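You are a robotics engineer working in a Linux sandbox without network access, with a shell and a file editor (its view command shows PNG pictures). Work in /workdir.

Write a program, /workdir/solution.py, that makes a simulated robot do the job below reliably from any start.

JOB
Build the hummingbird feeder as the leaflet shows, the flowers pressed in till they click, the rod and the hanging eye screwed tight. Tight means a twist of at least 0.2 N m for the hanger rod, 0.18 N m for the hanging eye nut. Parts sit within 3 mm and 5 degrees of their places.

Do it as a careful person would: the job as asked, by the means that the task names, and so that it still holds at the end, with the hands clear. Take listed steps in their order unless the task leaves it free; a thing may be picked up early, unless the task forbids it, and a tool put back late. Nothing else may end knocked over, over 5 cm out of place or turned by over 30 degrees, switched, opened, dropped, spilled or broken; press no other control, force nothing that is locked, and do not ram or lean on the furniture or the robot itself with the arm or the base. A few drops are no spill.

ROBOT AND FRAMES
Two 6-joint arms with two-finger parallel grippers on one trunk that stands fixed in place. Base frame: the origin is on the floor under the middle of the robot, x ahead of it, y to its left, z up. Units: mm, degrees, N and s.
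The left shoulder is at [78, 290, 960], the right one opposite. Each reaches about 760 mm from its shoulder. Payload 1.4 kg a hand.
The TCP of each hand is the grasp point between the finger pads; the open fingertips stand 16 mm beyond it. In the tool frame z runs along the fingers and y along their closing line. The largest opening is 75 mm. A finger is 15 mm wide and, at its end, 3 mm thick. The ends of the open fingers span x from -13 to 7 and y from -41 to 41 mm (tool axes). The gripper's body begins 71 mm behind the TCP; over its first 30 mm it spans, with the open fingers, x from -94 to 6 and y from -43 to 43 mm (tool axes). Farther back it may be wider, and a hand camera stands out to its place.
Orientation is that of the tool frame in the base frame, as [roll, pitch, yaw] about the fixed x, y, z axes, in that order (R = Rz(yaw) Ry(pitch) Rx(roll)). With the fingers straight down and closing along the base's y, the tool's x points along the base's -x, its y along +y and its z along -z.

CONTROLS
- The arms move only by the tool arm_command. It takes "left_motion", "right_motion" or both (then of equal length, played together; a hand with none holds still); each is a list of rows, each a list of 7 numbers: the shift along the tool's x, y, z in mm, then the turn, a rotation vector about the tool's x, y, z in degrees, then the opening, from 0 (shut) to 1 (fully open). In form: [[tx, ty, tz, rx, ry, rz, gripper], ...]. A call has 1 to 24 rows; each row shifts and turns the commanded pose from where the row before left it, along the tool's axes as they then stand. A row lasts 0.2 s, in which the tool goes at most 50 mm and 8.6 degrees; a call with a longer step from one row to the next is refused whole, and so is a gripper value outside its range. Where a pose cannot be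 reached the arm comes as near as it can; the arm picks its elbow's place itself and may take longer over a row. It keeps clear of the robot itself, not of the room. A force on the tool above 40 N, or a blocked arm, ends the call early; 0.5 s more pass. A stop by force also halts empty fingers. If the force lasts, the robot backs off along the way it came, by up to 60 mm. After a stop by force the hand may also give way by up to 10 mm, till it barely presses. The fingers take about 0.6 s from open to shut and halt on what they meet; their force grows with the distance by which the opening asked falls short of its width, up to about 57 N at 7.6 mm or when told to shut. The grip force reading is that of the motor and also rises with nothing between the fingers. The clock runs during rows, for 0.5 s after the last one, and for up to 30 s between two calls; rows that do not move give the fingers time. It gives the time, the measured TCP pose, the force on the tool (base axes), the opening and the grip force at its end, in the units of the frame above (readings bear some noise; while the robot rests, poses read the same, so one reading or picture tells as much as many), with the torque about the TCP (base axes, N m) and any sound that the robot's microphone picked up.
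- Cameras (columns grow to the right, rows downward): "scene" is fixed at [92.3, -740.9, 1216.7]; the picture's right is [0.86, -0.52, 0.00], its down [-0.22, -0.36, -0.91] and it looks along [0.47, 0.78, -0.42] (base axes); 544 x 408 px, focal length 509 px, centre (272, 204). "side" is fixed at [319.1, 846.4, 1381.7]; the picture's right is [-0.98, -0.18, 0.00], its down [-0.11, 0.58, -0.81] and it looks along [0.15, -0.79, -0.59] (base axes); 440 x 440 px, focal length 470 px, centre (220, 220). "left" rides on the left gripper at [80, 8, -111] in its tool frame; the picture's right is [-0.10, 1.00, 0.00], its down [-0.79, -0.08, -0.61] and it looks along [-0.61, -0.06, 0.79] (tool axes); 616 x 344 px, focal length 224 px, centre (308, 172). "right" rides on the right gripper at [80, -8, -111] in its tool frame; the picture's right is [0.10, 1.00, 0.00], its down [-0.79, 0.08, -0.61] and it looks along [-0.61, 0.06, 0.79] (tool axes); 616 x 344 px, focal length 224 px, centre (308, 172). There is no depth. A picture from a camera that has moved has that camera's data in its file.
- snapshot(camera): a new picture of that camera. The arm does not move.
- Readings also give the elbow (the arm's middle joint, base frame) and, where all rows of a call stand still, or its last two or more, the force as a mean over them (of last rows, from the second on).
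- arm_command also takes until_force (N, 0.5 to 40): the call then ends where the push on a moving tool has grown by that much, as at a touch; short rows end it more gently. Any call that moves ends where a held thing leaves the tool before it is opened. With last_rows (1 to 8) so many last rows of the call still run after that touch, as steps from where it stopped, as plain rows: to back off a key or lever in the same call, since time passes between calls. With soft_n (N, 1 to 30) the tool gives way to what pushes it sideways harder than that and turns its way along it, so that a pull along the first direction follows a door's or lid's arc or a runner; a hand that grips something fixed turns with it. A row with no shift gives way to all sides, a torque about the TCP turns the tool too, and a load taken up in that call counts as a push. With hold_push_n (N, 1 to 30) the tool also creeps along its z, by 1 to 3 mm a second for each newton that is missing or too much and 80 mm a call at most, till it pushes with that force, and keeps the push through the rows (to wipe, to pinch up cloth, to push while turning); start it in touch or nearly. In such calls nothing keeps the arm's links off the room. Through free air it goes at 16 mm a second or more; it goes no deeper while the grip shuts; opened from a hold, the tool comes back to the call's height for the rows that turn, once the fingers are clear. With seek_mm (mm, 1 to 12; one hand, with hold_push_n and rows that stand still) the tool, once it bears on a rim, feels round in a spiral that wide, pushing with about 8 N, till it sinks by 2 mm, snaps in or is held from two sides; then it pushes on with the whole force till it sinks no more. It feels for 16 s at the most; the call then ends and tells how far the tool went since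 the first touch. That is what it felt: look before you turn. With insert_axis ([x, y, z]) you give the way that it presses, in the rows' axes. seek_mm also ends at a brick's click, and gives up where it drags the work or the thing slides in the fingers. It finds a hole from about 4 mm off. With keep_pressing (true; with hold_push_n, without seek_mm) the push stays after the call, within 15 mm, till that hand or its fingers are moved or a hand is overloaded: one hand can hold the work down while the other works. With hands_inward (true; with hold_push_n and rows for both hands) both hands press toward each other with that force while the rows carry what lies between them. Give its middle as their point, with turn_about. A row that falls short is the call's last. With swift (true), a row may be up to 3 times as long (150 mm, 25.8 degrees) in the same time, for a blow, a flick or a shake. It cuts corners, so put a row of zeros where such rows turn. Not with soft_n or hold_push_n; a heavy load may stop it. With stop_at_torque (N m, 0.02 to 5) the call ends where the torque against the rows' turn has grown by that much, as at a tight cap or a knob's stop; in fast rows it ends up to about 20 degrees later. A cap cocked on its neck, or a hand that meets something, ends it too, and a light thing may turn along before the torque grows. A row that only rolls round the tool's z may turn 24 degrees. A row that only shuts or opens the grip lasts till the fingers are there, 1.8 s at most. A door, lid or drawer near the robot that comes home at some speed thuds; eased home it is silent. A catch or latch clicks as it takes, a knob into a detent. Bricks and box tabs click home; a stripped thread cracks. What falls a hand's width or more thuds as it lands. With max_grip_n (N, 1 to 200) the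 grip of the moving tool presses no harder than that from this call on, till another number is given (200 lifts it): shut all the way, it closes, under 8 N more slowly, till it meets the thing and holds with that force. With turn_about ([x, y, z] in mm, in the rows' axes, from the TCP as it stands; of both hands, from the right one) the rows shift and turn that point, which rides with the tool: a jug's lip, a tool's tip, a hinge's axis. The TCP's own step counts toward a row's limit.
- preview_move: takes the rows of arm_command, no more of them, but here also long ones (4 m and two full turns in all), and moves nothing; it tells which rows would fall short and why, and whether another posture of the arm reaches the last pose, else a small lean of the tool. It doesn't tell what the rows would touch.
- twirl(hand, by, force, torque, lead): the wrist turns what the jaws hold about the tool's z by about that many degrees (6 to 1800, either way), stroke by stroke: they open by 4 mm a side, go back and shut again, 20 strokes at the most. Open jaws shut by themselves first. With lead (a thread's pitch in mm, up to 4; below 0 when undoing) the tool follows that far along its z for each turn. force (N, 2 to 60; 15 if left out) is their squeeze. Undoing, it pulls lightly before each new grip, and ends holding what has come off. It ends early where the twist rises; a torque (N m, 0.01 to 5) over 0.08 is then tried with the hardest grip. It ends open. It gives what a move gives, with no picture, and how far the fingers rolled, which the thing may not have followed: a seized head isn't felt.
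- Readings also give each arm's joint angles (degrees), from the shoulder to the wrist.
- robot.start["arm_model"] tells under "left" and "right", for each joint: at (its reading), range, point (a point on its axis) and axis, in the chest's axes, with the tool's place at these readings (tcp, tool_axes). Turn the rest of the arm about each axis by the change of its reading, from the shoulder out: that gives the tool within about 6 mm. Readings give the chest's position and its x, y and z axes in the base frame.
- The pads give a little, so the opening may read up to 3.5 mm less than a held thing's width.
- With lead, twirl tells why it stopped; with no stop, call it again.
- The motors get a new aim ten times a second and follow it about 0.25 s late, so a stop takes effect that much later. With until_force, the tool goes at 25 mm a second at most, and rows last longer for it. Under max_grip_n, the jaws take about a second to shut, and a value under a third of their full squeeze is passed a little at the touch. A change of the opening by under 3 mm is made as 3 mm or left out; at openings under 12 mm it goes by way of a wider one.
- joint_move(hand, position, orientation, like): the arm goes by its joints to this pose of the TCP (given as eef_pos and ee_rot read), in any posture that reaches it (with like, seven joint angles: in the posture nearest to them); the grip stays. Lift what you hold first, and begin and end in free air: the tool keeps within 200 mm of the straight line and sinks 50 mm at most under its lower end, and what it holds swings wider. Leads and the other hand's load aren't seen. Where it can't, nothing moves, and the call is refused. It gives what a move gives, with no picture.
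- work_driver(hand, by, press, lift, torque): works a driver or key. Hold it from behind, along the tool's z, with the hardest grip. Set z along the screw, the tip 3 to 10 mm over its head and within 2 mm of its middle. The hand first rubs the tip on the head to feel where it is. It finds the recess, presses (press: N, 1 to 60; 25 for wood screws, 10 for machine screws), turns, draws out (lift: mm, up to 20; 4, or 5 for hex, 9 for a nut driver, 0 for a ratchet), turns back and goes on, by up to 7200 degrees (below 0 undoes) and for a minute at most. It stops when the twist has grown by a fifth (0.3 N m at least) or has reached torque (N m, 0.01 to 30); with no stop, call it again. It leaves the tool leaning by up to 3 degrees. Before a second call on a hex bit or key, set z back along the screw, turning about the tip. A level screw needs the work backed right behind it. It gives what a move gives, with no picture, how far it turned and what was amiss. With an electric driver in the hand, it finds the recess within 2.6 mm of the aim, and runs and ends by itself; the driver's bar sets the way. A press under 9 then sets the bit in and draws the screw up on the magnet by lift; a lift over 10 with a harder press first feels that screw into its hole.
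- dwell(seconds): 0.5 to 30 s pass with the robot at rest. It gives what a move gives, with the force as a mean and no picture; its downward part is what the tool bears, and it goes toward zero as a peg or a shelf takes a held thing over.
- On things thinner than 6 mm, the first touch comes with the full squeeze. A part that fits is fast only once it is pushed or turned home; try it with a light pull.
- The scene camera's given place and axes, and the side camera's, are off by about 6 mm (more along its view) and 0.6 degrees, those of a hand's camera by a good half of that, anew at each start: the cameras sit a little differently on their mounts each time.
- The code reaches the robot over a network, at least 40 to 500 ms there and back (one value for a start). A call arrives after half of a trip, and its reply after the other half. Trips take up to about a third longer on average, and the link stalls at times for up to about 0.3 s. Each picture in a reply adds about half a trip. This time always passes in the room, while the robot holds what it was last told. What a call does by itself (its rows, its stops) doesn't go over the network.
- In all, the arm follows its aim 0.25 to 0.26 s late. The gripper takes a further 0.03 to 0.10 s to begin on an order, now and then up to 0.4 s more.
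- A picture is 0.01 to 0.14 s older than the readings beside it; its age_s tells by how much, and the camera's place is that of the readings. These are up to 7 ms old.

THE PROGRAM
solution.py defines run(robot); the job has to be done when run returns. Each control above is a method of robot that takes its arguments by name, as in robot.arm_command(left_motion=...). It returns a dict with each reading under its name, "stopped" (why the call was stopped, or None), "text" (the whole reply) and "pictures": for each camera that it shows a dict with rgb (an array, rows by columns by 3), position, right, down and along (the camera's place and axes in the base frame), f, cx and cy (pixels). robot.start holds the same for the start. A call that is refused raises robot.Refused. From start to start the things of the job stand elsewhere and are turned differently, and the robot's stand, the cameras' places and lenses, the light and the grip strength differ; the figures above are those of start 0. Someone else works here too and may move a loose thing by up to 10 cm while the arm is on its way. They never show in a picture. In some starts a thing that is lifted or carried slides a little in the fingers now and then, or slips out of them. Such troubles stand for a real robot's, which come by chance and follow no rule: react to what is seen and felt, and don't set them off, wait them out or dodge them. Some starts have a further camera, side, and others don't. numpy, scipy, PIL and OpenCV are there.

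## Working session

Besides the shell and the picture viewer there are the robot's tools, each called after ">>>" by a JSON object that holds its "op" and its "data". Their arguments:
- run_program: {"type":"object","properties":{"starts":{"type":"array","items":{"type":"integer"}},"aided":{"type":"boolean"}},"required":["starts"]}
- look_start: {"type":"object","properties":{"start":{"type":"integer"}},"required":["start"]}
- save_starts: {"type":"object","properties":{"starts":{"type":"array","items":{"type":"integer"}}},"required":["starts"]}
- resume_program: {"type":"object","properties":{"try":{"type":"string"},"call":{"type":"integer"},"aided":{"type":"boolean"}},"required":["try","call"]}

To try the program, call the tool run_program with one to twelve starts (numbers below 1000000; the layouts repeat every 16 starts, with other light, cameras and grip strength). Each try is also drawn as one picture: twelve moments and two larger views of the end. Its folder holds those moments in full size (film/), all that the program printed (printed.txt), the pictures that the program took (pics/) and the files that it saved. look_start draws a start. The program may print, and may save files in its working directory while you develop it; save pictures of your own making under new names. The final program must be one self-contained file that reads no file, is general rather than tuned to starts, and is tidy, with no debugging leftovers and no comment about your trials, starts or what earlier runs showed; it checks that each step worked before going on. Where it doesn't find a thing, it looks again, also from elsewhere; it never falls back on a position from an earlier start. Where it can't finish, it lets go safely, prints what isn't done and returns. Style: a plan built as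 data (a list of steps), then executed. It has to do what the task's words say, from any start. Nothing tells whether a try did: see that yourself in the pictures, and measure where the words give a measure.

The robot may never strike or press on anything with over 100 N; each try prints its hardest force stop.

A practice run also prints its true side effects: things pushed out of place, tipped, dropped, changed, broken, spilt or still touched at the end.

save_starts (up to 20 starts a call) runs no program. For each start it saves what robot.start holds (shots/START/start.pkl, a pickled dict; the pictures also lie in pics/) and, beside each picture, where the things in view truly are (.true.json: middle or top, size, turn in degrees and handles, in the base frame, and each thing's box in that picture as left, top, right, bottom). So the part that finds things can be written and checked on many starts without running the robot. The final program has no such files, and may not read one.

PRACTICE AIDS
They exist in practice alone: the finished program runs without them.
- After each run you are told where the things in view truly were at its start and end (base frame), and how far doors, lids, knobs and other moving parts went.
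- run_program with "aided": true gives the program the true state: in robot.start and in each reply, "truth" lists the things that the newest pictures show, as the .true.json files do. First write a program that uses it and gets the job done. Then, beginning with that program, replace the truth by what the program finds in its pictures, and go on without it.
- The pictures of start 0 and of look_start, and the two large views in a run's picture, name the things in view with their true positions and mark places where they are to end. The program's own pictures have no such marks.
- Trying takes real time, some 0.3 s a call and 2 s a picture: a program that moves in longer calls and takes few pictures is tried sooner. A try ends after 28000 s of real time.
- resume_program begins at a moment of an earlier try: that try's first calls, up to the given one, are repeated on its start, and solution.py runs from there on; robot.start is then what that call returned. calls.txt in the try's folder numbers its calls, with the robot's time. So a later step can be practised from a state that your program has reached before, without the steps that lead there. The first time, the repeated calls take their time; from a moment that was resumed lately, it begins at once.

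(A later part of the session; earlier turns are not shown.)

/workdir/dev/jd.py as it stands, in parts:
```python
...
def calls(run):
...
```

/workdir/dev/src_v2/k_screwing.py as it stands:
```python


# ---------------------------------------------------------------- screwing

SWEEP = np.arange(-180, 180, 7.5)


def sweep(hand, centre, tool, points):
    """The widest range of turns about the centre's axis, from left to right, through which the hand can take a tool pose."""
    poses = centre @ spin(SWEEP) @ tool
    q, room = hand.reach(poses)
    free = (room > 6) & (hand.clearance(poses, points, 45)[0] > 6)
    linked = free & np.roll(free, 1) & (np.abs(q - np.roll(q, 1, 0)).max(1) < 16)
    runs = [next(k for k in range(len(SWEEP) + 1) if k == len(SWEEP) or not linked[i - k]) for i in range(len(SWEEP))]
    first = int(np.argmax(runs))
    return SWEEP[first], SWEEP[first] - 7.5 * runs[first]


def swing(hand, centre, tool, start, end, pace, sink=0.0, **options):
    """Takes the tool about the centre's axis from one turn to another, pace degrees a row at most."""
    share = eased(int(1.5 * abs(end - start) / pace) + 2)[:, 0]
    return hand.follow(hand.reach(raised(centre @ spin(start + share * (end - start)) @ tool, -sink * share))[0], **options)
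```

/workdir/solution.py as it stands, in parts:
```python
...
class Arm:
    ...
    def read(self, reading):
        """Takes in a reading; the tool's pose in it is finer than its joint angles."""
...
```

```bash
cd /workdir/runs; python3 - <<'E'
import glob,os,re,time
for run in ['017','022','023','024','025','026','027']:
    for d in sorted(glob.glob(run+'_*')):
        try:
            fs=glob.glob(d+'/pics/*')
            ts=sorted(os.path.getmtime(f) for f in fs)
            c=open(d+'/calls.txt').read().strip().split('\n')
            sol=os.path.getmtime(d+'/solution.py') if os.path.exists(d+'/solution.py') else 0
            f=lambda t: time.strftime('%H:%M',time.gmtime(t))
            print(d,len(c),len(fs)//2,'sol',f(sol),'pics',f(ts[0]),f(ts[-1]),'film',f(os.path.getmtime(d+'/film.png')),'|',c[-1][:60])
        except Exception as e: print(d,e)
E
```

```text
017_start5 list index out of range
022_start304 606 245 sol 09:36 pics 00:00 00:00 film 00:00 | 606 1130.1 s arm_command
022_start305 558 222 sol 09:37 pics 00:00 00:00 film 00:00 | 558 1062.5 s arm_command
022_start306 634 264 sol 09:37 pics 00:00 00:00 film 00:00 | 634 1024.1 s arm_command
022_start307 610 248 sol 09:37 pics 00:00 00:00 film 00:00 | 610 1242.6 s arm_command
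022_start308 671 272 sol 09:37 pics 00:00 00:00 film 00:00 | 671 1199.2 s arm_command
022_start312 756 324 sol 09:36 pics 00:00 00:00 film 00:00 | 756 1224.7 s arm_command
022_start313 636 254 sol 09:38 pics 00:00 00:00 film 00:00 | 636 1231.1 s arm_command
022_start314 695 285 sol 09:37 pics 00:00 00:00 film 00:00 | 695 1182.9 s arm_command
022_start316 404 153 sol 09:37 pics 00:00 00:00 film 00:00 | 404 828.9 s arm_command
022_start317 585 236 sol 09:38 pics 00:00 00:00 film 00:00 | 585 933.9 s arm_command
022_start324 591 245 sol 09:36 pics 00:00 00:00 film 00:00 | 591 929.6 s arm_command
022_start328 694 280 sol 09:36 pics 00:00 00:00 film 00:00 | 694 1141.2 s arm_command
023_start32 186 84 sol 12:33 pics 00:00 00:00 film 00:00 | 186 358.1 s arm_command
023_start34 163 73 sol 12:33 pics 00:00 00:00 film 00:00 | 163 261.3 s arm_command
023_start35 222 106 sol 12:33 pics 00:00 00:00 film 00:00 | 222 334.3 s arm_command
023_start49 204 91 sol 12:33 pics 00:00 00:00 film 00:00 | 204 362.7 s arm_command
024_start402 587 244 sol 13:08 pics 00:00 00:00 film 00:00 | 587 903.9 s arm_command
024_start403 680 262 sol 13:07 pics 00:00 00:00 film 00:00 | 680 1329.3 s arm_command
024_start404 651 248 sol 13:08 pics 00:00 00:00 film 00:00 | 651 1073.5 s arm_command
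024_start405 209 72 sol 13:08 pics 00:00 00:00 film 00:00 | 209 322.0 s arm_command
024_start406 761 319 sol 13:07 pics 00:00 00:00 film 00:00 | 761 1143.7 s arm_command
024_start407 617 248 sol 13:07 pics 00:00 00:00 film 00:00 | 617 1015.7 s arm_command
024_start408 674 273 sol 13:08 pics 00:00 00:00 film 00:00 | 674 1082.0 s arm_command
024_start409 659 263 sol 13:08 pics 00:00 00:00 film 00:00 | 659 1173.0 s arm_command
024_start410 743 290 sol 13:08 pics 00:00 00:00 film 00:00 | 743 1141.6 s arm_command
024_start411 591 238 sol 13:07 pics 00:00 00:00 film 00:00 | 591 1026.5 s arm_command
024_start412 607 248 sol 13:08 pics 00:00 00:00 film 00:00 | 607 996.0 s arm_command
024_start413 643 255 sol 13:08 pics 00:00 00:00 film 00:00 | 643 1302.9 s arm_command
025_start32 90 4 sol 15:05 pics 00:00 00:00 film 00:00 | 90 43.2 s preview_move
025_start405 90 4 sol 15:05 pics 00:00 00:00 film 00:00 | 90 4.7 s preview_move
026_start419 603 246 sol 16:11 pics 00:00 00:00 film 00:00 | 603 1013.9 s arm_command
026_start421 585 234 sol 16:12 pics 00:00 00:00 film 00:00 | 585 988.9 s arm_command
026_start422 696 276 sol 16:10 pics 00:00 00:00 film 00:00 | 696 1117.8 s arm_command
026_start424 813 329 sol 16:12 pics 00:00 00:00 film 00:00 | 813 1334.6 s arm_command
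026_start425 622 244 sol 16:12 pics 00:00 00:00 film 00:00 | 622 1108.5 s arm_command
026_start426 555 224 sol 16:11 pics 00:00 00:00 film 00:00 | 555 849.4 s arm_command
026_start428 640 256 sol 16:11 pics 00:00 00:00 film 00:00 | 640 987.8 s arm_command
026_start429 635 250 sol 16:10 pics 00:00 00:00 film 00:00 | 635 1079.6 s arm_command
026_start430 373 161 sol 16:10 pics 00:00 00:00 film 00:00 | 373 669.8 s arm_command
026_start431 626 254 sol 16:10 pics 00:00 00:00 film 00:00 | 626 979.5 s arm_command
026_start432 609 250 sol 16:12 pics 00:00 00:00 film 00:00 | 609 967.0 s arm_command
026_start433 475 196 sol 16:11 pics 00:00 00:00 film 00:00 | 475 735.9 s arm_command
027_start442 496 201 sol 18:59 pics 00:00 00:00 film 00:00 | 496 903.1 s arm_command
027_start443 496 244 sol 18:59 pics 00:00 00:00 film 00:00 | 496 896.8 s arm_command
027_start444 624 247 sol 18:59 pics 00:00 00:00 film 00:00 | 624 1062.2 s arm_command
027_start445 585 236 sol 18:59 pics 00:00 00:00 film 00:00 | 585 946.4 s arm_command
027_start446 694 245 sol 18:59 pics 00:00 00:00 film 00:00 | 694 1187.6 s arm_command
027_start447 729 289 sol 18:58 pics 00:00 00:00 film 00:00 | 729 1189.6 s arm_command
027_start448 614 241 sol 18:59 pics 00:00 00:00 film 00:00 | 614 1034.8 s arm_command
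027_start449 600 238 sol 18:58 pics 00:00 00:00 film 00:00 | 600 1018.4 s arm_command
027_start450 670 279 sol 18:59 pics 00:00 00:00 film 00:00 | 670 1088.5 s arm_command
027_start451 599 239 sol 18:58 pics 00:00 00:00 film 00:00 | 599 1032.8 s arm_command
027_start452 600 257 sol 18:58 pics 00:00 00:00 film 00:00 | 600 1022.1 s arm_command
027_start453 592 242 sol 18:59 pics 00:00 00:00 film 00:00 | 592 955.8 s arm_command
```

```bash
cd /workdir/runs; python3 - <<'E'
import glob,os,re,time
for run in ['003','004','006','008','009','012','013','014','017','023','025','027']:
    for d in sorted(glob.glob(run+'_*')):
        try:
            c=open(d+'/calls.txt').read().strip().split('\n')
            sol=os.path.getmtime(d+'/solution.py')
            end=os.path.getmtime(d)
            f=lambda t: time.strftime('%H:%M',time.gmtime(t))
            sim=float(c[-1].split()[1])
            print(d,'calls',len(c),'pics',len(glob.glob(d+'/pics/*.png')),f(sol),f(end),'real min %.1f'%((end-sol)/60),'sim',sim,'ratio %.2f'%((end-sol)/sim))
        except Exception as e: print(d,e)
E
```

```text
003_start0 calls 22 pics 0 08:59 07:14 real min 1335.0 sim 25.6 ratio 3128.87
004_start0 calls 64 pics 0 09:03 07:14 real min 1330.7 sim 100.2 ratio 796.81
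004_start16 calls 64 pics 0 09:03 07:14 real min 1330.7 sim 86.5 ratio 923.01
006_start0 [Errno 2] No such file or directory: '006_start0/calls.txt'
008_start1 calls 76 pics 0 10:00 07:14 real min 1273.7 sim 90.6 ratio 843.50
008_start3 calls 76 pics 0 10:00 07:14 real min 1273.7 sim 101.0 ratio 756.67
009_start1 calls 56 pics 0 10:44 07:14 real min 1229.6 sim 59.6 ratio 1237.87
009_start4 calls 56 pics 0 10:44 07:14 real min 1229.6 sim 59.6 ratio 1237.87
012_start3 calls 27 pics 0 11:22 07:14 real min 1191.8 sim 44.0 ratio 1625.19
012_start4 calls 26 pics 0 11:22 07:14 real min 1191.8 sim 39.6 ratio 1805.80
013_start3 calls 276 pics 0 11:30 07:14 real min 1184.2 sim 402.4 ratio 176.57
013_start4 calls 167 pics 0 11:30 07:14 real min 1184.3 sim 227.5 ratio 312.34
014_start1 calls 139 pics 0 12:23 07:14 real min 1131.7 sim 226.3 ratio 300.05
014_start14 calls 146 pics 0 12:23 07:14 real min 1131.7 sim 199.5 ratio 340.35
014_start3 calls 180 pics 0 12:23 07:14 real min 1131.7 sim 338.9 ratio 200.35
014_start4 calls 367 pics 0 12:23 07:14 real min 1131.7 sim 579.8 ratio 117.11
014_start6 calls 18 pics 0 12:23 07:14 real min 1130.9 sim 27.9 ratio 2432.12
014_start7 calls 210 pics 0 12:23 07:14 real min 1131.0 sim 342.2 ratio 198.30
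017_start5 calls 97 pics 0 20:57 07:15 real min 617.2 sim 149.3 ratio 248.03
023_start32 calls 186 pics 84 12:33 13:03 real min 30.6 sim 358.1 ratio 5.13
023_start34 calls 163 pics 73 12:33 12:54 real min 21.5 sim 261.3 ratio 4.94
023_start35 calls 222 pics 106 12:33 13:01 real min 28.7 sim 334.3 ratio 5.16
023_start49 calls 204 pics 91 12:33 13:01 real min 28.4 sim 362.7 ratio 4.70
025_start32 calls 90 pics 4 15:05 15:07 real min 2.2 sim 43.2 ratio 3.00
025_start405 calls 90 pics 4 15:05 15:06 real min 0.9 sim 4.7 ratio 11.06
027_start442 calls 496 pics 201 18:59 20:10 real min 71.2 sim 903.1 ratio 4.73
027_start443 calls 496 pics 244 18:59 20:09 real min 70.2 sim 896.8 ratio 4.70
027_start444 calls 624 pics 247 18:59 20:33 real min 94.3 sim 1062.2 ratio 5.32
027_start445 calls 585 pics 236 18:59 20:33 real min 94.1 sim 946.4 ratio 5.97
027_start446 calls 694 pics 245 18:59 20:51 real min 111.9 sim 1187.6 ratio 5.66
027_start447 calls 729 pics 289 18:58 20:46 real min 107.4 sim 1189.6 ratio 5.42
027_start448 calls 614 pics 241 18:59 20:37 real min 97.8 sim 1034.8 ratio 5.67
027_start449 calls 600 pics 238 18:58 20:29 real min 90.6 sim 1018.4 ratio 5.34
027_start450 calls 670 pics 279 18:59 20:37 real min 98.6 sim 1088.5 ratio 5.43
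027_start451 calls 599 pics 239 18:58 20:29 real min 90.4 sim 1032.8 ratio 5.25
027_start452 calls 600 pics 257 18:58 20:18 real min 79.5 sim 1022.1 ratio 4.66
027_start453 calls 592 pics 242 18:59 20:29 real min 90.5 sim 955.8 ratio 5.68
```

```bash
cd /workdir/dev; cat src/l_plan.py
```

```text
# ---------------------------------------------------------------- the plan

# A step that is not needed only makes the later ones easier.
Step = namedtuple('Step', 'text action arguments needed', defaults=[(), True])
CARRY = Step('bring the feeder within easy reach', Builder.carry_build, needed=False)
PLAN = [Step('look over the table', Builder.survey, needed=False),
        Step('find the basin', Builder.locate_build),
        Step('put the cover on the basin', Builder.fit, ['cover']),
        Step('make room around the feeder', Builder.clear_space, needed=False),
        Step('put the perch ring on the cover', Builder.fit, ['ring']),
        *[step for number in (1, 2, 3, 4) for step in (CARRY, Step('press in flower %d' % number, Builder.click_in, [number]))],
        CARRY,
        Step('start the hanger rod on its thread', Builder.screw_on, ['rod']),
        Step('screw the hanger rod tight', Builder.tighten, ['rod']),
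        Step('slide the rain roof onto the rod', Builder.fit, ['roof']),
        Step('slide the ant moat onto the rod', Builder.fit, ['cup']),
        Step('start the hanging eye on its thread', Builder.screw_on, ['nut']),
        Step('screw the hanging eye tight', Builder.tighten, ['nut'])]
TRIES = 8


def carry_out(builder, step):
    """Tries a step, and again after whatever went wrong. Returns whether it worked."""
    for attempt in range(TRIES):
        builder.attempt = attempt
        try:
            if attempt and builder.basin.known:
                builder.locate_build()
            step.action(builder, *step.arguments)
            return True
        except builder.faults as trouble:
            print('Could not %s: %s.' % (step.text, trouble))
            builder.clear_hands()
    return False


def run(robot):
    builder = Builder(robot)
    for index, step in enumerate(PLAN):
        if not carry_out(builder, step) and step.needed:
            print('Not done: %s.' % '; '.join(step.text for step in PLAN[index:] if step.needed))
            return
    builder.clear_hands()
    print('The feeder is built. Last twists: rod %.2f N m, hanging eye %.2f N m.' % tuple(builder.twists[name][-1] for name in THREADED))
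```

```bash
cd /workdir/dev; cat src/k_screwing.py; for s in 442 443 452; do echo "=== $s"; cat ../runs/027_start$s/printed.txt; done
```

```text
# ---------------------------------------------------------------- screwing

PITCH = 1.2
SWEEP = np.arange(-180, 180, 7.5)
KNOBS = {'rod': Hold(78, 23.4, 60, 4, 57), 'nut': Hold(8, 26, 1.5, 6, 57)}

# The twist that counts as tight, with a margin for the joints' friction, and the push that keeps the basin from turning under it.
TIGHT = {'rod': 0.33, 'nut': 0.30}
FIRM = {'rod': 27.0, 'nut': 24.0}

# A hand holds a part with this tool pose, in the frame of the screw's axis, and turns it from start to end.
Stroke = namedtuple('Stroke', 'hand tool start end place')


def sweep(hand, axis, tool, points, width):
    """For each turn in SWEEP, how far the hand can take the tool pose clockwise about the axis from there."""
    poses = axis @ spin(SWEEP) @ tool
    q, room = hand.reach(poses)
    free = (room > 5) & (hand.clearance(poses, points, width)[0] > 2)
    linked = free & np.roll(free, 1) & (np.abs(q - np.roll(q, 1, 0)).max(1) < 16)
    return 7.5 * np.array([next(k for k in range(len(SWEEP)) if k == 30 or not linked[i - k]) for i in range(len(SWEEP))])


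def swing(hand, axis, tool, start, end, pace, push=0.0):
    """Takes the tool about the axis from one turn to another, pace degrees a row at most; if asked, pushing down meanwhile."""
    turns = start + np.r_[0, eased(int(1.5 * abs(end - start) / pace) + 2)[:, 0]] * (end - start)
    if not hand.follow(hand.reach(axis @ spin(turns) @ tool)[0], free=not push, push=push):
        raise Trouble('the %s arm was stopped in its stroke' % hand.side)


def bear_down(hand, *pushes):
    hand.queue([hand.slack + hand.lead_for(hand.q, push) for push in pushes])


class Builder(Fitter):
    """Screws the threaded parts on. Pushing down on them keeps the basin from turning along."""

    def __init__(self, robot):
        super().__init__(robot)
        self.twists = {name: [0.0] for name in THREADED}

    @property
    def faults(self):
        """What may end a step early: a trouble, a refused call, or sums that cannot be done with what was seen."""
        return Trouble, self.robot.Refused, ValueError, ArithmeticError, cv2.error

    def axis(self, part):
        """An upright frame on the screw's axis, at the foot of the part."""
        height = KNOBS[part.kind].height
        return frame(put(part.pose, height * UP) - height * UP)

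    def pull(self, hand, mount):
        """Lifts the held part a little, and lowers it again if its thread has caught. Returns whether it has."""
        pose, before = hand.pose, mount.height
        hand.rise(15, speed=40, free=False)
        self.basin.loosen([2, 2, 4, 1, 1, 4])
        self.measure(hand, mount.part)
        rose, hangs = hand.pose[2, 3] - pose[2, 3], self.basin.place[2] - self.world.board
        caught = hangs > 4 or mount.height < min(before + 4.5, mount.seat.mouth + 2)
        self.trace('pull', 'before', before, 'after', mount.height, 'rose', rose, 'hangs', hangs, caught, true=mount.part.kind)
        if caught:
            hand.line(raised(pose, -1 - max(0, hangs - rose)), speed=40, free=False)
            self.basin.put_at(raised(self.basin.local, -max(0, hangs)))
            self.basin.loosen([2, 2, 4, 1, 1, 4])
        self.basin.level = False
        return caught

    def start_thread(self, hand, mount):
        """Gives the held part its first turn. Returns whether it then withstands a light pull."""
        axis = frame(mount.pose(mount.height)[:3, 3])
        tool = inv(axis) @ hand.pose
        span = sweep(hand, axis, tool, hand.obstacles(), hand.width)[len(SWEEP) // 2]
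        bear_down(hand, 2, 4)
        swing(hand, axis, tool, 0, -span, 14, push=4.0)
        hand.send([hand.slack] * 2)
        self.jostle(mount.part)
        self.measure(hand, mount.part)
        return self.pull(hand, mount)

    def stands_on_thread(self, mount):
        return mount.part.parent is self.basin and (self.check_seat(mount) or mount.part.sure and mount.tilt < 10)

    def screw_on(self, name):
        """Starts a threaded part on its thread, unless an earlier attempt has left it there."""
        mount = Mount(self.parts[name])
        if not self.stands_on_thread(mount):
            hand, mount = self.fetch(mount.part, [mount])
            self.insert(hand, mount, self.start_thread)
            self.let_go(hand, self.basin)
            if not self.stands_on_thread(mount):
                raise Trouble('the %s does not stay on its thread' % name)
        self.fasten(mount)

    def best_stroke(self, part):
        """The longest stroke that either hand can make, steep ones preferred."""
        hold, axis, others, options = KNOBS[part.kind], self.axis(part), self.left.obstacles(skip=[part], arms=False), []
        pitches = np.arange(0, 61, 7.5)
        for hand in self.hands:
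            for pitch, tool in zip(pitches, grips(hold, pitches)[0]):
                spans = sweep(hand, axis, tool, others, hold.width + 16)
                start = SWEEP[spans.argmax()]
                options.append((spans.max() - 1.5 * abs(pitch - 5), Stroke(hand, tool, start, start - spans.max(), part.place)))
        stroke = max(options, key=lambda option: option[0])[1]
        self.trace('stroke', stroke.hand.side, angle(stroke.tool[:3, 2], -UP), stroke.start, stroke.end)
        if stroke.start - stroke.end < 30:
            raise Trouble('no hand can turn the %s' % part.kind)
        return stroke

    def get_ready(self, part, stroke):
        """Keeps to the stroke while the build stays where it was planned; else takes a hand to the start of a new one."""
        if stroke and norm((part.place - stroke.place)[:2]) < 10:
            return stroke
        if stroke:
            stroke.hand.withdraw()
        stroke = self.best_stroke(part)
        hand, poses = stroke.hand, self.axis(part) @ spin(np.linspace(stroke.start, stroke.end, 6)) @ stroke.tool
        hand.grip = (KNOBS[part.kind].width + 16) / OPEN
        self.make_room(hand, poses[0])
        self.move(hand, hand.outside(poses[0]))
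        self.watch(hand, part.place, *poses)
        self.measure(hand, part)
        return stroke

    def regrip(self, stroke, part):
        """Grips the part at the start of the stroke. Returns its axis."""
        axis = self.axis(part)
        self.close_in(stroke.hand, axis @ spin(stroke.start) @ stroke.tool, 2.5)
        if not self.pinch(stroke.hand, KNOBS[part.kind]):
            self.trace('missed', stroke.hand.width)
            raise Trouble('the fingers missed the %s' % part.kind)
        return axis

    def swing_back(self, stroke, mount, axis, end, push):
        """Lets go at the end of a stroke, returns to its start and looks. Returns how far the build has turned along."""
        hand, part, ring = stroke.hand, mount.part, self.built()[0]
        bear_down(hand, 0.6 * push, 0.3 * push, -0.5, -0.5)
        hand.set_fingers(hand.width + 17)
        swing(hand, axis, stroke.tool, end, stroke.start, 24)
        pictures = self.pictures(hand)
        along = self.world.turn_to_fit(max(pictures, key=lambda picture: self.world.outline(picture, ring, 8)[1]), ring)
        self.basin.put_at(self.basin.local @ spin(along))
        self.basin.loosen([1.5, 1.5, 0, 0, 0, 2])
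        sunk = np.clip(mount.height, 0, (stroke.start - end) / 360 * PITCH)
        part.put_at(raised(part.local, -sunk) @ spin(end - stroke.start - along))
        part.loosen([0, 0, 0.6, 0, 0, 8 * bool(part.shape.symmetry)])
        self.measure(hand, part, pictures)
        return abs(along)

    def run_down(self, stroke, mount):
        """Makes one quick stroke. If that turns the whole build along, it notes the twist."""
        hand, axis = stroke.hand, self.regrip(stroke, mount.part)
        bear_down(hand, 4, 8)
        swing(hand, axis, stroke.tool, stroke.start, stroke.end, 18, 8.0)
        twist = hand.twist
        along = self.swing_back(stroke, mount, axis, stroke.end, 8.0)
        self.trace('stroked', mount.height, 'along', along, 'twist', twist, self.basin.place, true=mount.part.kind)
        if along > 15 and twist > 0.1 or along > 40:
            self.twists[mount.part.kind].append(twist)

    def wrench(self, stroke, mount):
        """Makes one stroke leg by leg, pushing firmly once the thread resists, and notes the twist reached."""
        hand, axis, kind = stroke.hand, self.regrip(stroke, mount.part), mount.part.kind
        ends, push, felt = np.linspace(stroke.start, stroke.end, max(4, int((stroke.start - stroke.end) / 30)) + 1), 0.0, [0.0]
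        for start, end in zip(ends, ends[1:]):
            before, push = push, min(FIRM[kind] if max(self.twists[kind][-1], *felt) > 0.17 else 14.0, hand.most_push())
            bear_down(hand, *np.arange(before + 5, push, 5), push)
            swing(hand, axis, stroke.tool, start, end, 12, push)
            felt.append(hand.twist)
            self.trace('leg', push, felt[-1], hand.reading[hand.side + '_contact_force'], hand.most_push())
            if np.mean(felt[-2:]) > TIGHT[kind]:
                break
        self.twists[kind].append(np.mean(felt[-2:]))
        along = self.swing_back(stroke, mount, axis, end, push)
        self.trace('wrenched', mount.height, 'along', along, self.basin.place, true=mount.part.kind)

    def tighten(self, name):
        """Turns a started part stroke by stroke until it sits on its seat and takes the full twist, or nearly that twice."""
        mount, twists, stroke, turned = Mount(self.parts[name]), self.twists[name], None, 0
        while mount.height > 3 or twists[-1] < TIGHT[name] and min(twists[-2:]) < 0.8 * TIGHT[name]:
            if turned > 14 * 360:
                raise Trouble('the %s does not get tight' % name)
            stroke = self.get_ready(mount.part, stroke)
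            turned += stroke.start - stroke.end
            if len(twists) > 1 or mount.height < 1.2:
                self.wrench(stroke, mount)
            else:
                self.run_down(stroke, mount)
        if stroke:
            stroke.hand.withdraw()

    def clear_hands(self):
        """Sets down what the hands hold and takes them aside, as far as that works. What has caught its thread stays on it."""
        for hand in self.hands:
            with suppress(*self.faults):
                if hand.held and hand.held.kind in THREADED and self.over_build(hand.held) and self.pull(hand, Mount(hand.held)):
                    self.let_go(hand, self.basin)
            with suppress(*self.faults):
                if hand.held:
                    self.put_away(hand)
                hand.queue([hand.slack])
                hand.set_fingers(hand.width + 14)
                hand.withdraw()
        for hand in self.hands:
            with suppress(*self.faults):
                self.stand_aside(hand)
=== 442
Could not slide the ant moat onto the rod: no hand gets the cup to its seat.
Could not slide the ant moat onto the rod: no hand gets the cup to its seat.
Could not slide the ant moat onto the rod: no hand gets the cup to its seat.
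Could not slide the ant moat onto the rod: no hand gets the cup to its seat.
Could not slide the ant moat onto the rod: no hand gets the cup to its seat.
Could not slide the ant moat onto the rod: no hand gets the cup to its seat.
Could not slide the ant moat onto the rod: no hand gets the cup to its seat.
Could not slide the ant moat onto the rod: no hand gets the cup to its seat.
Not done: slide the ant moat onto the rod; start the hanging eye on its thread; screw the hanging eye tight.
=== 443
Could not press in flower 2: the left arm does not reach.
Could not press in flower 2: the flower does not go in.
Could not press in flower 2: the flower is not where it was.
Could not press in flower 2: the fingers missed the flower.
Could not press in flower 2: the flower is not where it was.
Could not press in flower 2: the flower is not where it was.
Could not press in flower 2: the fingers missed the flower.
Could not press in flower 2: the flower is nowhere to be seen.
Not done: press in flower 2; press in flower 3; press in flower 4; start the hanger rod on its thread; screw the hanger rod tight; slide the rain roof onto the rod; slide the ant moat onto the rod; start the hanging eye on its thread; screw the hanging eye tight.
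=== 452
Could not start the hanging eye on its thread: the nut slipped out.
Could not start the hanging eye on its thread: the nut slipped out.
Could not start the hanging eye on its thread: the nut is not where it was.
Could not start the hanging eye on its thread: the nut is not where it was.
Could not start the hanging eye on its thread: the nut is not where it was.
Could not start the hanging eye on its thread: the nut is not where it was.
Could not start the hanging eye on its thread: the nut is not where it was.
Could not start the hanging eye on its thread: the nut is not where it was.
Not done: start the hanging eye on its thread; screw the hanging eye tight.
```

```bash
cd /workdir/dev; cat src/j_fitting.py
```

```text
# ---------------------------------------------------------------- fitting parts

# What a part sits on and how high in that one's frame; how far above that it meets its hole or pin, with which
# height of its own; from how high it comes; how well it must be aimed; how far the fingers may lean; the turns it
# may have; and where it comes to rest before it is pressed or screwed on.
Seat = namedtuple('Seat', 'on height mouth aim clear tolerance lean turns rest', defaults=[AZIMUTHS, 0.0])
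SEATS = {'cover': Seat('basin', 29.0, 34.0, 5.0, 55, 1.0, 40), 'ring': Seat('cover', 9.0, 18.8, 0.0, 45, 1.2, 40, AZIMUTHS[::6]),
         'flower': Seat('cover', 1.0, 8.0, 0.0, 30, 0.9, 22, rest=1.3), 'rod': Seat('basin', 56.8, 11.2, 0.0, 33, 0.9, 22, rest=8.8),
         'roof': Seat('rod', 58.3, 57.7, 22.5, 99, 1.2, 32), 'cup': Seat('rod', 101.9, 36.6, 0.0, 58, 0.9, 25),
         'nut': Seat('rod', 127.6, 10.9, 0.0, 32, 0.9, 22, rest=5.8)}
THREADED = ('rod', 'nut')
PECKS = 1.3 * np.r_[np.zeros((3, 3)), around([0, 180, 90, 270])]
ON_ITS_SIDE = frame((0, 16, 18.6), rot((97.5, 0, 0)))
PRESSES = (22, 30, 38)
AWKWARD = 6.0
EASY_REACH = 455.0


class Mount:
    """A part on its way onto its seat. Heights count from where it is to end."""

    def __init__(self, part, port=None):
        self.part, self.port, self.seat, self.turn = part, port, SEATS[part.kind], 0.0
        self.offset = self.seat.height * UP + (0 if port is None else PORT_RADIUS * around(90.0 * port))
        self.keyed = len(self.seat.turns) < len(AZIMUTHS)

    def pose(self, height=0.0):
        return self.part.world.parts[self.seat.on].pose @ frame(self.offset + height * UP) @ spin(self.turn)

    def goal(self):
        return Goal(self.pose() @ spin(-self.turn), self.seat.turns, self.seat.clear, 60 * (self.part.kind in THREADED), True, self.seat.lean)

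    def tool(self, height):
        return self.pose(height) @ inv(self.part.local)

    @property
    def point(self):
        return put(self.part.pose, self.seat.aim * UP)

    @property
    def mouth(self):
        return put(self.pose(self.seat.mouth), self.seat.aim * UP)

    @property
    def height(self):
        return put(inv(self.pose()), self.point)[2] - self.seat.aim

    @property
    def aside(self):
        return norm(put(inv(self.pose()), self.point)[:2])

    @property
    def tilt(self):
        return angle(self.part.pose[:3, 2], self.pose()[:3, 2])

    @property
    def askew(self):
        return heading(self.part.pose[:3, 0] @ self.pose()[:3, :3])

    def touch(self):
        """Takes in that the part bears on something, so that it cannot be above its rim."""
        world, above = self.part.world, self.height - self.seat.mouth
        if 0 < above < 4:
            own, below = (lever(self.point - body.place) @ body.jacobian() for body in (self.part, world.parts[self.seat.on]))
            world.learn((own - below)[2:3] / 0.4, np.array([-0.3 - above]) / 0.4)

    def entered(self):
        return self.height < self.seat.mouth - min(3.0, 0.6 * (self.seat.mouth - self.seat.rest))

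    def seated(self):
        square = abs(self.askew) < 4 and self.height < 2.5 if self.keyed else self.height < self.seat.rest + 4
        return square and self.aside < 3 and self.tilt < 4


def in_thread(part):
    """Whether a part is believed to stick in its thread, where it cannot swing."""
    return part.kind in THREADED and Mount(part).aside < 10 and Mount(part).height < SEATS[part.kind].mouth


class Handler(Looker):
    """Takes parts and sets them down."""

    def __init__(self, robot):
        super().__init__(robot)
        self.homes, self.site = {}, None

    def choose(self, part, pose, goal, extra=np.zeros((0, 3)), hold=None):
        """The best grasp of either hand that takes the part from the pose to the goal."""
        others = np.r_[self.left.obstacles(skip=[part], arms=False), extra]
        found = [best_grasp(hand, part, hold or hold_for(part, pose, goal), pose, goal, others) for hand in self.hands]
        return min((grasp for grasp in found if grasp), key=lambda grasp: grasp.cost, default=None)

    def stretch(self, point):
        """How far the nearer arm has to reach out for the point."""
        return min(norm((point - hand.chain.points[0])[:2]) for hand in self.hands)

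    def wide_parts(self, *kinds):
        """Points on parts of the feeder as they will sit where it is finished."""
        heights = {'basin': 0, 'ring': 38, 'rod': 57, 'roof': 114}
        site = self.basin.place if self.site is None else self.site
        return np.concatenate([SHAPES[kind].cloud + site + heights[kind] * UP for kind in kinds])

    def inland(self, spot):
        """The spot, drawn in from the board's long edges toward the middle of where the wide parts first stood."""
        middle = np.mean([self.homes.get(part, part.place)[0] for part in self.world.things() if part.shape.radius > 50])
        return np.r_[np.clip(spot[0], middle - 80, middle + 80), spot[1:]]

    def rests(self, part, pose):
        """The ways to set down a part that has the pose: where it is, or where a wide part first stood.

        It may be left as it is or be set upright; a flower that stands on its head can only be laid on its side.
        """
        others = np.r_[self.left.obstacles(skip=[part], arms=False), self.wide_parts('basin', 'ring')]
        others = others[others[:, 2] < self.world.board + 70, :2]
        own = footprint(part, pose)
        spots = [own]
        for other, home in self.homes.items():
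            spare = min(other.shape.radius - part.shape.radius - 10, 0.55 * other.shape.radius)
            ways = around([heading(hand.chain.points[0] - home) for hand in self.hands] + [0, 90, 270])
            spots += map(self.inland, [home, *home + spare * ways] if spare > 15 else [home] if spare > -18 else [])
        for spot in spots:
            free = norm(others - spot[:2]).min() - 3
            if free > part.shape.radius and not on_its_head(pose):
                yield Goal(frame(spot), AZIMUTHS, 30, rights=40 * (part.kind == 'nut' and not upright(pose)))
            for there in frame(spot) @ spin(AZIMUTHS[::3]) if free > part.shape.size and not upright(pose) else ():
                yield Goal(there @ frame(-own) @ pose, [0.0], 30, lean=np.inf)
                if on_its_head(pose):
                    yield Goal(there @ ON_ITS_SIDE, AZIMUTHS, 30, lean=np.inf)

    def plucks(self, part):
        """Ways to move a flower or the nut that offers no proper grip: pinched regardless of how it lies, and set down nearer."""
        foot = frame(footprint(part, part.pose))
        for rest in self.rests(part, foot) if part.kind in ('flower', 'nut') else ():
            grasp = self.choose(part, foot, rest._replace(turns=AZIMUTHS), hold=ANY_HOLD)
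            if grasp and norm(rest.pose[:3, 3] - foot[:3, 3]) > 30:
                there = rest.pose @ spin(grasp.turn) @ inv(foot) @ part.pose
                yield (grasp.cost + self.stretch(there[:3, 3]) / 20, grasp._replace(tool=inv(part.pose) @ foot @ grasp.tool),
                       Goal(there, [0.0], 30, lean=np.inf))

    def relay(self, part, goal, limit=np.inf):
        """Moves the part to a spot from which it goes to the goal at a cost under the limit. Returns whether there was one.

        A lying rod only has to get to where it can be stood up. With no limit and no such spot, a part is at least brought nearer.
        """
        options, nearer, shoulder = [], [], min((hand.chain.points[0] for hand in self.hands), key=lambda point: norm(point - goal.pose[:3, 3]))
        rests = [rest for rest in self.rests(part, part.pose) if not upright(part.pose) or norm(rest.pose[:3, 3] - part.place) > 20]
        for rest in sorted(rests, key=lambda rest: norm(rest.pose[:3, 3] - shoulder) + 1000 * (not upright(rest.pose))):
            first = self.choose(part, part.pose, rest)
            stand_up = Goal(frame(footprint(part, rest.pose)), AZIMUTHS, 30)
            second = first and self.choose(part, rest.pose, stand_up if part.kind == 'rod' and not upright(rest.pose) else goal)
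            if second and second.cost < limit:
                options.append((second.cost + first.cost / 2, first, rest))
                if len(options) == 6 or second.cost + first.cost < AWKWARD:
                    break
            elif first and limit == np.inf and norm(rest.pose[:3, 3] - shoulder) < norm(part.place - shoulder) - 40:
                nearer.append((first.cost + norm(rest.pose[:3, 3] - shoulder) / 10, first, rest))
        options = options or nearer or (self.plucks(part) if limit == np.inf else ())
        cost, first, rest = min(options, key=lambda option: option[0], default=(None, None, None))
        if first:
            self.trace('relay', part.kind, first.hand.side, first.cost, cost - first.cost / 2, rest.pose[:3, 3], upright(rest.pose))
            self.take(part, first)
            self.set_down(first.hand, rest)
        return first is not None

    def fetch(self, part, mounts):
        """Takes the part with the grasp that best suits one of the mounts. Returns the hand and that mount."""
        if part.carried:
            return part.parent, mounts[0]
        for last in (False, False, False, True):
            self.locate(part)
            options = [(grasp, mount) for mount in mounts for grasp in [self.choose(part, part.pose, mount.goal())] if grasp]
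            grasp, mount = min(options, key=lambda option: option[0].cost, default=(None, mounts[0]))
            self.trace('fetch', part.kind, part.place, grasp and (grasp.hand.side, round(grasp.cost, 1), round(angle(grasp.tool[:3, 2], -UP))))
            if last or grasp and grasp.cost < AWKWARD or not self.relay(part, mount.goal(), grasp.cost - 2.5 if grasp else np.inf):
                break
        if grasp is None:
            if part.kind == 'nut' and self.attempt % 3 == 1:
                self.doubt(part)
            raise Trouble('no hand gets the %s to its seat' % part.kind)
        self.take(part, grasp)
        return grasp.hand, mount

    def take(self, part, grasp):
        """Takes the part and lifts it. The grasp counts as failed until that is done."""
        hand, planned = grasp.hand, part.pose
        hand.grip = grasp.opening / OPEN
        hand.failed.append(planned @ grasp.tool)
        self.make_room(hand, planned @ grasp.tool)
        outside = hand.outside(planned @ grasp.tool, 50)
        self.move(hand, outside)
        for back in (50, 18):
            picture = hand.picture()
            if not self.study(picture, [part]) and (back > 20 or self.world.outline(picture, part, 8)[1] > 0.6):
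                if part.parent is None and part not in self.built():
                    self.overview(hand, part)
                raise Trouble('the %s is not where it was' % part.kind)
            if back > 20:
                way = gap(planned @ grasp.tool, outside)
                hand.line(moved(part.pose @ grasp.tool, way * 18 / max(18, norm(way[:3]))), speed=70)
        self.close_in(hand, part.pose @ grasp.tool)
        if part.parent is None and part.pose[2, 2] > 0.999 and part.shape.radius > 50:
            self.homes.setdefault(part, part.place)
        self.grasp(hand, part, grasp.hold)
        self.lift(hand)
        hand.failed.pop()
        self.look(hand, part)
        self.trace('took', part.kind, hand.width, gap(inv(grasp.tool), part.local))

    def over_build(self, part):
        return part is not self.basin and norm((part.place - self.basin.place)[:2]) < 60

    def lift(self, hand, height=30):
        """Lifts the held part straight up; off the build, far enough to clear it."""
        part = hand.held
        if self.over_build(part):
            height = max(5, SEATS[part.kind].clear - Mount(part).height)
        hand.rise(height)

    def close_in(self, hand, pose, tolerance=1.8):
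        for speed in (70, 40, 40, 40, 40):
            if norm(gap(hand.pose, pose)[:3]) > tolerance:
                hand.line(pose, speed=speed)
        if norm(gap(hand.pose, pose)[:3]) > 10:
            raise Trouble('the %s arm does not get there' % hand.side)

    def pinch(self, hand, hold):
        hand.set_fingers(0, hold.force)
        return hand.width > 5 if hold is ANY_HOLD else abs(hand.width - hold.width + 1) < 4

    def grasp(self, hand, part, hold):
        """Shuts the fingers on a round part, which centres it between them."""
        opening = hand.width
        if not self.pinch(hand, hold):
            self.trace('missed', hand.width)
            hand.set_fingers(opening)
            part.sure = False
            raise Trouble('the fingers missed the %s' % part.kind)
        hand.held, hand.held_width, hand.taken_at, hand.sounds, part.level = part, hand.width, part.pose, '', False
        part.hand_to(hand)
        self.world.forget(hand.misjudged, *MISJUDGED.get(part.kind, (0.5, 0.0)))
        part.loosen([0.7, 3, 0.7, 4, 1.5, 0.5])
        if hold is not ANY_HOLD:
            local, rows = part.local, np.zeros((2, len(self.world.state)))
            rows[0, part.at] = lever(local[:3, 2] * hold.height)[1] / 0.4
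            rows[1, part.at[3:]] = np.cross(local[:3, 2], (0, 1, 0)) / 1.5
            self.world.learn(rows, -np.array([put(local, hold.height * UP)[1] / 0.4, np.degrees(local[1, 2]) / 1.5]))

    def let_go(self, hand, parent):
        """Eases off, opens the fingers and draws them away."""
        part, hand.held = hand.held, None
        part.hand_to(parent)
        part.loosen([1.5, 1.5, 2, 1.5, 1.5, 1.5])
        hand.queue([hand.slack] * 2)
        hand.set_fingers(hand.width + 14)
        hand.withdraw()

    def set_down(self, hand, goal):
        part, turn = hand.held, best_turn(hand, goal)
        if turn is None:
            raise Trouble('the %s cannot be set down there' % part.kind)
        pose = goal.pose @ spin(turn)
        self.move(hand, raised(pose, 28) @ inv(righted(hand, goal)))
        self.look(hand, part, self.built()[0])
        part.put_at(righted(hand, goal))
        hand.line(raised(pose, 8) @ inv(part.local), speed=50)
        hand.dip(part.place, part.place[2] - pose[2, 3] + 3)
        self.let_go(hand, None)

    def put_away(self, hand):
        """Sets down what the hand holds at a free spot, or else where it was taken."""
        self.lift(hand, 10)
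        rests = self.rests(hand.held, hand.taken_at) if hand.held is not self.basin else ()
        self.set_down(hand, next((rest for rest in rests if best_turn(hand, rest) is not None), Goal(hand.taken_at, AZIMUTHS, 30)))

    def small_parts(self):
        return [part for part in self.world.things() if part.parent is None and part.shape.radius < 30]

    def on_site(self, part):
        """Whether a loose part would lie under the perch ring if the build were carried to its site."""
        return self.site is not None and part.sure and norm((part.place - self.site)[:2]) < SHAPES['ring'].radius + part.shape.radius + 5

    def move_away(self, part):
        """Moves a part away from the site, unless a closer look shows it to be elsewhere."""
        wide = self.wide_parts('basin', 'ring')
        self.locate(part)
        if norm(wide - part.place).min() < 130:
            self.relay(part, Goal(frame(wide.mean(0) + 60 * UP), AZIMUTHS, 30))

    def clear_space(self):
        """Picks the site for finishing the feeder, and moves those parts away that no hand could take once it grows there."""
        costs = {part: self.choose(part, part.pose, Goal(part.pose, [0.0], 30)) for part in self.small_parts()}
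        hemmed_in = any(grasp is None and norm(part.place - self.basin.place) < 150 for part, grasp in costs.items())
        home = self.inland(self.homes.get(self.parts['cover'], self.basin.place))
        if hemmed_in or self.stretch(self.basin.place) > max(EASY_REACH, self.stretch(home) + 25):
            self.site = home
        for part, now in costs.items():
            wide = self.wide_parts('basin', 'ring', *(('rod', 'roof') if part.kind in ('cup', 'nut') else ()))
            if now and norm(wide - part.place).min() < 130:
                later = self.choose(part, part.pose, Goal(part.pose, [0.0], 30), wide)
                self.trace('space', part.kind, now.cost, later and later.cost, quiet=True)
                if later is None or later.cost > now.cost + 3:
                    self.move_away(part)

    def carry_build(self):
        """Carries the build by its stud to the site where it is to be finished, but only once that is clear.

        Flowers that lie there are left to be pressed in first.
        """
        if self.site is not None and norm(self.basin.place - self.site) > 40:
            for part in filter(self.on_site, self.small_parts()):
                if part.kind != 'flower':
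                    self.move_away(part)
            if any(map(self.on_site, self.small_parts())):
                return
            goal = Goal(frame(self.site), AZIMUTHS, 30)
            grasp = self.choose(self.basin, self.basin.pose, goal)
            if grasp is None:
                raise Trouble('no hand can carry the basin')
            self.trace('carry', grasp.hand.side, grasp.cost, angle(grasp.tool[:3, 2], -UP), self.site)
            self.take(self.basin, grasp)
            self.set_down(grasp.hand, goal)
            self.locate_build()
        self.site = None


class Fitter(Handler):
    """Puts parts on their seats."""

    def __init__(self, robot):
        super().__init__(robot)
        self.free_ports = [0, 1, 2, 3]

    def aim(self, hand, mount, offset):
        """Brings the held part to where the shoulder alone can dip it into its hole, or onto its pin."""
        seat, far = mount.seat, True
        for last in [False] * 5 + [True]:
            if far:
                hand.line(frame(hand.above(mount.point, 9) + offset) @ mount.tool(seat.mouth), speed=50)
            self.measure(hand, mount.part)
            miss, above = norm(hand.miss(mount.point, mount.mouth + offset)), mount.height - seat.mouth
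            self.trace('aim', above, hand.miss(mount.point, mount.mouth + offset), 'tilt', mount.tilt)
            far = miss > 6 or not 2.0 < above < 15 or mount.tilt > 5
            if last and (miss > 6 or mount.tilt > 10):
                raise Trouble('the %s cannot be lined up with its seat' % mount.part.kind)
            if last or not far and miss < seat.tolerance:
                return
            if not far:
                hand.trim(mount.point, mount.mouth + offset)

    def enter(self, hand, mount):
        """Dips the part, and nudges it if it bears on a rim. Returns whether it may be in."""
        hand.dip(mount.point, mount.height - mount.seat.mouth + 5.5)
        self.jostle(mount.part)
        self.measure(hand, mount.part)
        self.trace('dipped', mount.height - mount.seat.mouth, 'aside', mount.aside, 'tilt', mount.tilt, true=mount.part.kind)
        if mount.aside < 5 and not mount.entered():
            hand.press(mount.point, 6)
            self.jostle(mount.part)
            self.measure(hand, mount.part)
            self.trace('nudged', mount.height - mount.seat.mouth, 'aside', mount.aside, 'tilt', mount.tilt, true=mount.part.kind)
            mount.touch()
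        return mount.aside < 5 and (mount.entered() or mount.part.kind in THREADED)

    def insert(self, hand, mount, finish):
        """Brings the held part over its seat and tries to start it in, until finish tells that it is home."""
        seat, turn = mount.seat, best_turn(hand, mount.goal())
        if turn is None:
            raise Trouble('the %s sits badly in the fingers' % mount.part.kind)
        mount.turn = turn
        self.move(hand, mount.tool(seat.clear))
        self.watch(hand, mount.mouth, *mount.pose() @ spin([0, -50, -100] if mount.part.kind in THREADED else [0]) @ inv(mount.part.local))
        self.measure(hand, mount.part)
        if norm(gap(hand.pose, mount.tool(seat.clear))[:2]) > 12:
            self.move(hand, mount.tool(seat.clear))
        for offset in PECKS:
            self.aim(hand, mount, offset)
            if self.enter(hand, mount) and finish(hand, mount):
                return
            hand.rise(max(seat.mouth + 7 - mount.height, 3), speed=50, free=False)
            self.jostle(mount.part)
        raise Trouble('the %s does not go in' % mount.part.kind)

    def lower(self, hand, mount):
        """Lowers the part as far as it goes. Returns whether it is then well in."""
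        before = np.inf
        while mount.seat.rest + 1.5 < mount.height < before - 2.5:
            before = mount.height
            hand.line(mount.tool(max(before - 16, mount.seat.rest - 3)), speed=40, free=False)
            self.trace('lower', mount.height, mount.aside)
        return mount.height < mount.seat.mouth - 8

    def click(self, hand, mount):
        """Presses the held flower harder and harder. Returns whether it has clicked, or at least stays in its port."""
        for force in PRESSES:
            hand.press(mount.point, force)
            self.trace('press', force, hand.most_push(), hand.sounds, mount.height, mount.aside)
            if 'snap' in hand.sounds:
                break
            self.jostle(mount.part)
            self.measure(hand, mount.part)
            if not mount.entered():
                return False
        return True

    def poke(self, hand, mount, axes):
        """Presses a flower that stands loose in its port with the shut fingertips, until it clicks."""
        top = mount.part.shape.height * UP
        hand.set_fingers(0, 20)
        self.move(hand, frame(put(mount.part.pose, top) + 30 * UP, axes) @ frame(-TIP * UP))
        self.measure(hand, mount.part)
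        self.close_in(hand, frame(put(mount.part.pose, top) + hand.above(put(hand.pose, TIP * UP), 7), axes) @ frame(-TIP * UP))
        hand.dip(put(hand.pose, TIP * UP), 9)
        for force in PRESSES:
            if 'snap' not in hand.sounds:
                hand.press(put(hand.pose, TIP * UP), force)
                self.trace('poke', force, hand.sounds, put(inv(mount.part.pose) @ hand.pose, TIP * UP), true='flower')
        hand.rise(35, free=False)

    def on_seat(self, mount, eyes):
        """Looks at a part that has been let go. Returns whether it is seen on its seat."""
        part, pictures = mount.part, [eye.picture() for eye in eyes]
        for picture in pictures:
            self.study(picture, self.built())

        def trial(local):
            part.put_at(local, [1.2, 1.2, 3, 2, 2, 3])
            return max([self.world.track(picture, part, 1.0) for picture in pictures])
        resting = inv(self.basin.pose) @ mount.pose(mount.seat.rest)
        part.sure = bool(self.world.best_of(part, [partial(trial, local) for local in (resting, part.local)], 0.4, 0.7))
        self.trace('released', part.sure, mount.height, mount.aside, mount.tilt, mount.askew, mount.seated(), true=part.kind)
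        if not part.sure:
            part.put_at(resting, [1.2, 1.2, 3, 2, 2, 3])
        return part.sure and mount.seated()

    def check_seat(self, mount):
        """Whether the part is seen on its seat, from here or on a closer look."""
        if not mount.keyed:
            mount.turn += mount.askew
        return self.on_seat(mount, self.hands) or any(self.on_seat(mount, [eye]) for eye in self.viewers(mount.pose()[:3, 3]))

    def release(self, hand, mount):
        self.let_go(hand, self.basin)
        return self.check_seat(mount)

    def fasten(self, mount):
        """From now on the part counts as mounted, square on its seat."""
        part, sideways = mount.part, [0, 1, 3, 4]
        misses = gap(part.local, inv(self.basin.pose) @ mount.pose())
        self.world.learn(np.eye(len(self.world.state))[part.at[sideways]] / 0.4, misses[sideways] / 0.4)
        part.fitted = part.sure = True

    def fit(self, name):
        """Sets a part on its seat."""
        hand, mount = self.fetch(self.parts[name], [Mount(self.parts[name])])
        self.insert(hand, mount, self.lower)
        if not self.release(hand, mount):
            raise Trouble('the %s is not on its seat' % name)
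        self.fasten(mount)

    def click_in(self, count):
        """Presses flowers into the ports until so many have clicked. Those in the way or near the arms go first."""
        while len(self.free_ports) > len(FLOWERS) - count:
            flower = min((self.parts[name] for name in FLOWERS if not self.parts[name].fitted),
                         key=lambda part: (part.parent is None, not part.known, not self.on_site(part), self.stretch(part.place)))
            hand, mount = self.fetch(flower, [Mount(flower, port) for port in self.free_ports])
            self.insert(hand, mount, self.click)
            axes = hand.pose[:3, :3]
            try:
                if self.release(hand, mount) and 'snap' not in hand.sounds:
                    self.poke(hand, mount, axes)
                if 'snap' not in hand.sounds:
                    raise Trouble('the flower does not click')
            finally:
                if 'snap' in hand.sounds:
                    self.free_ports.remove(mount.port)
                    self.fasten(mount)
```

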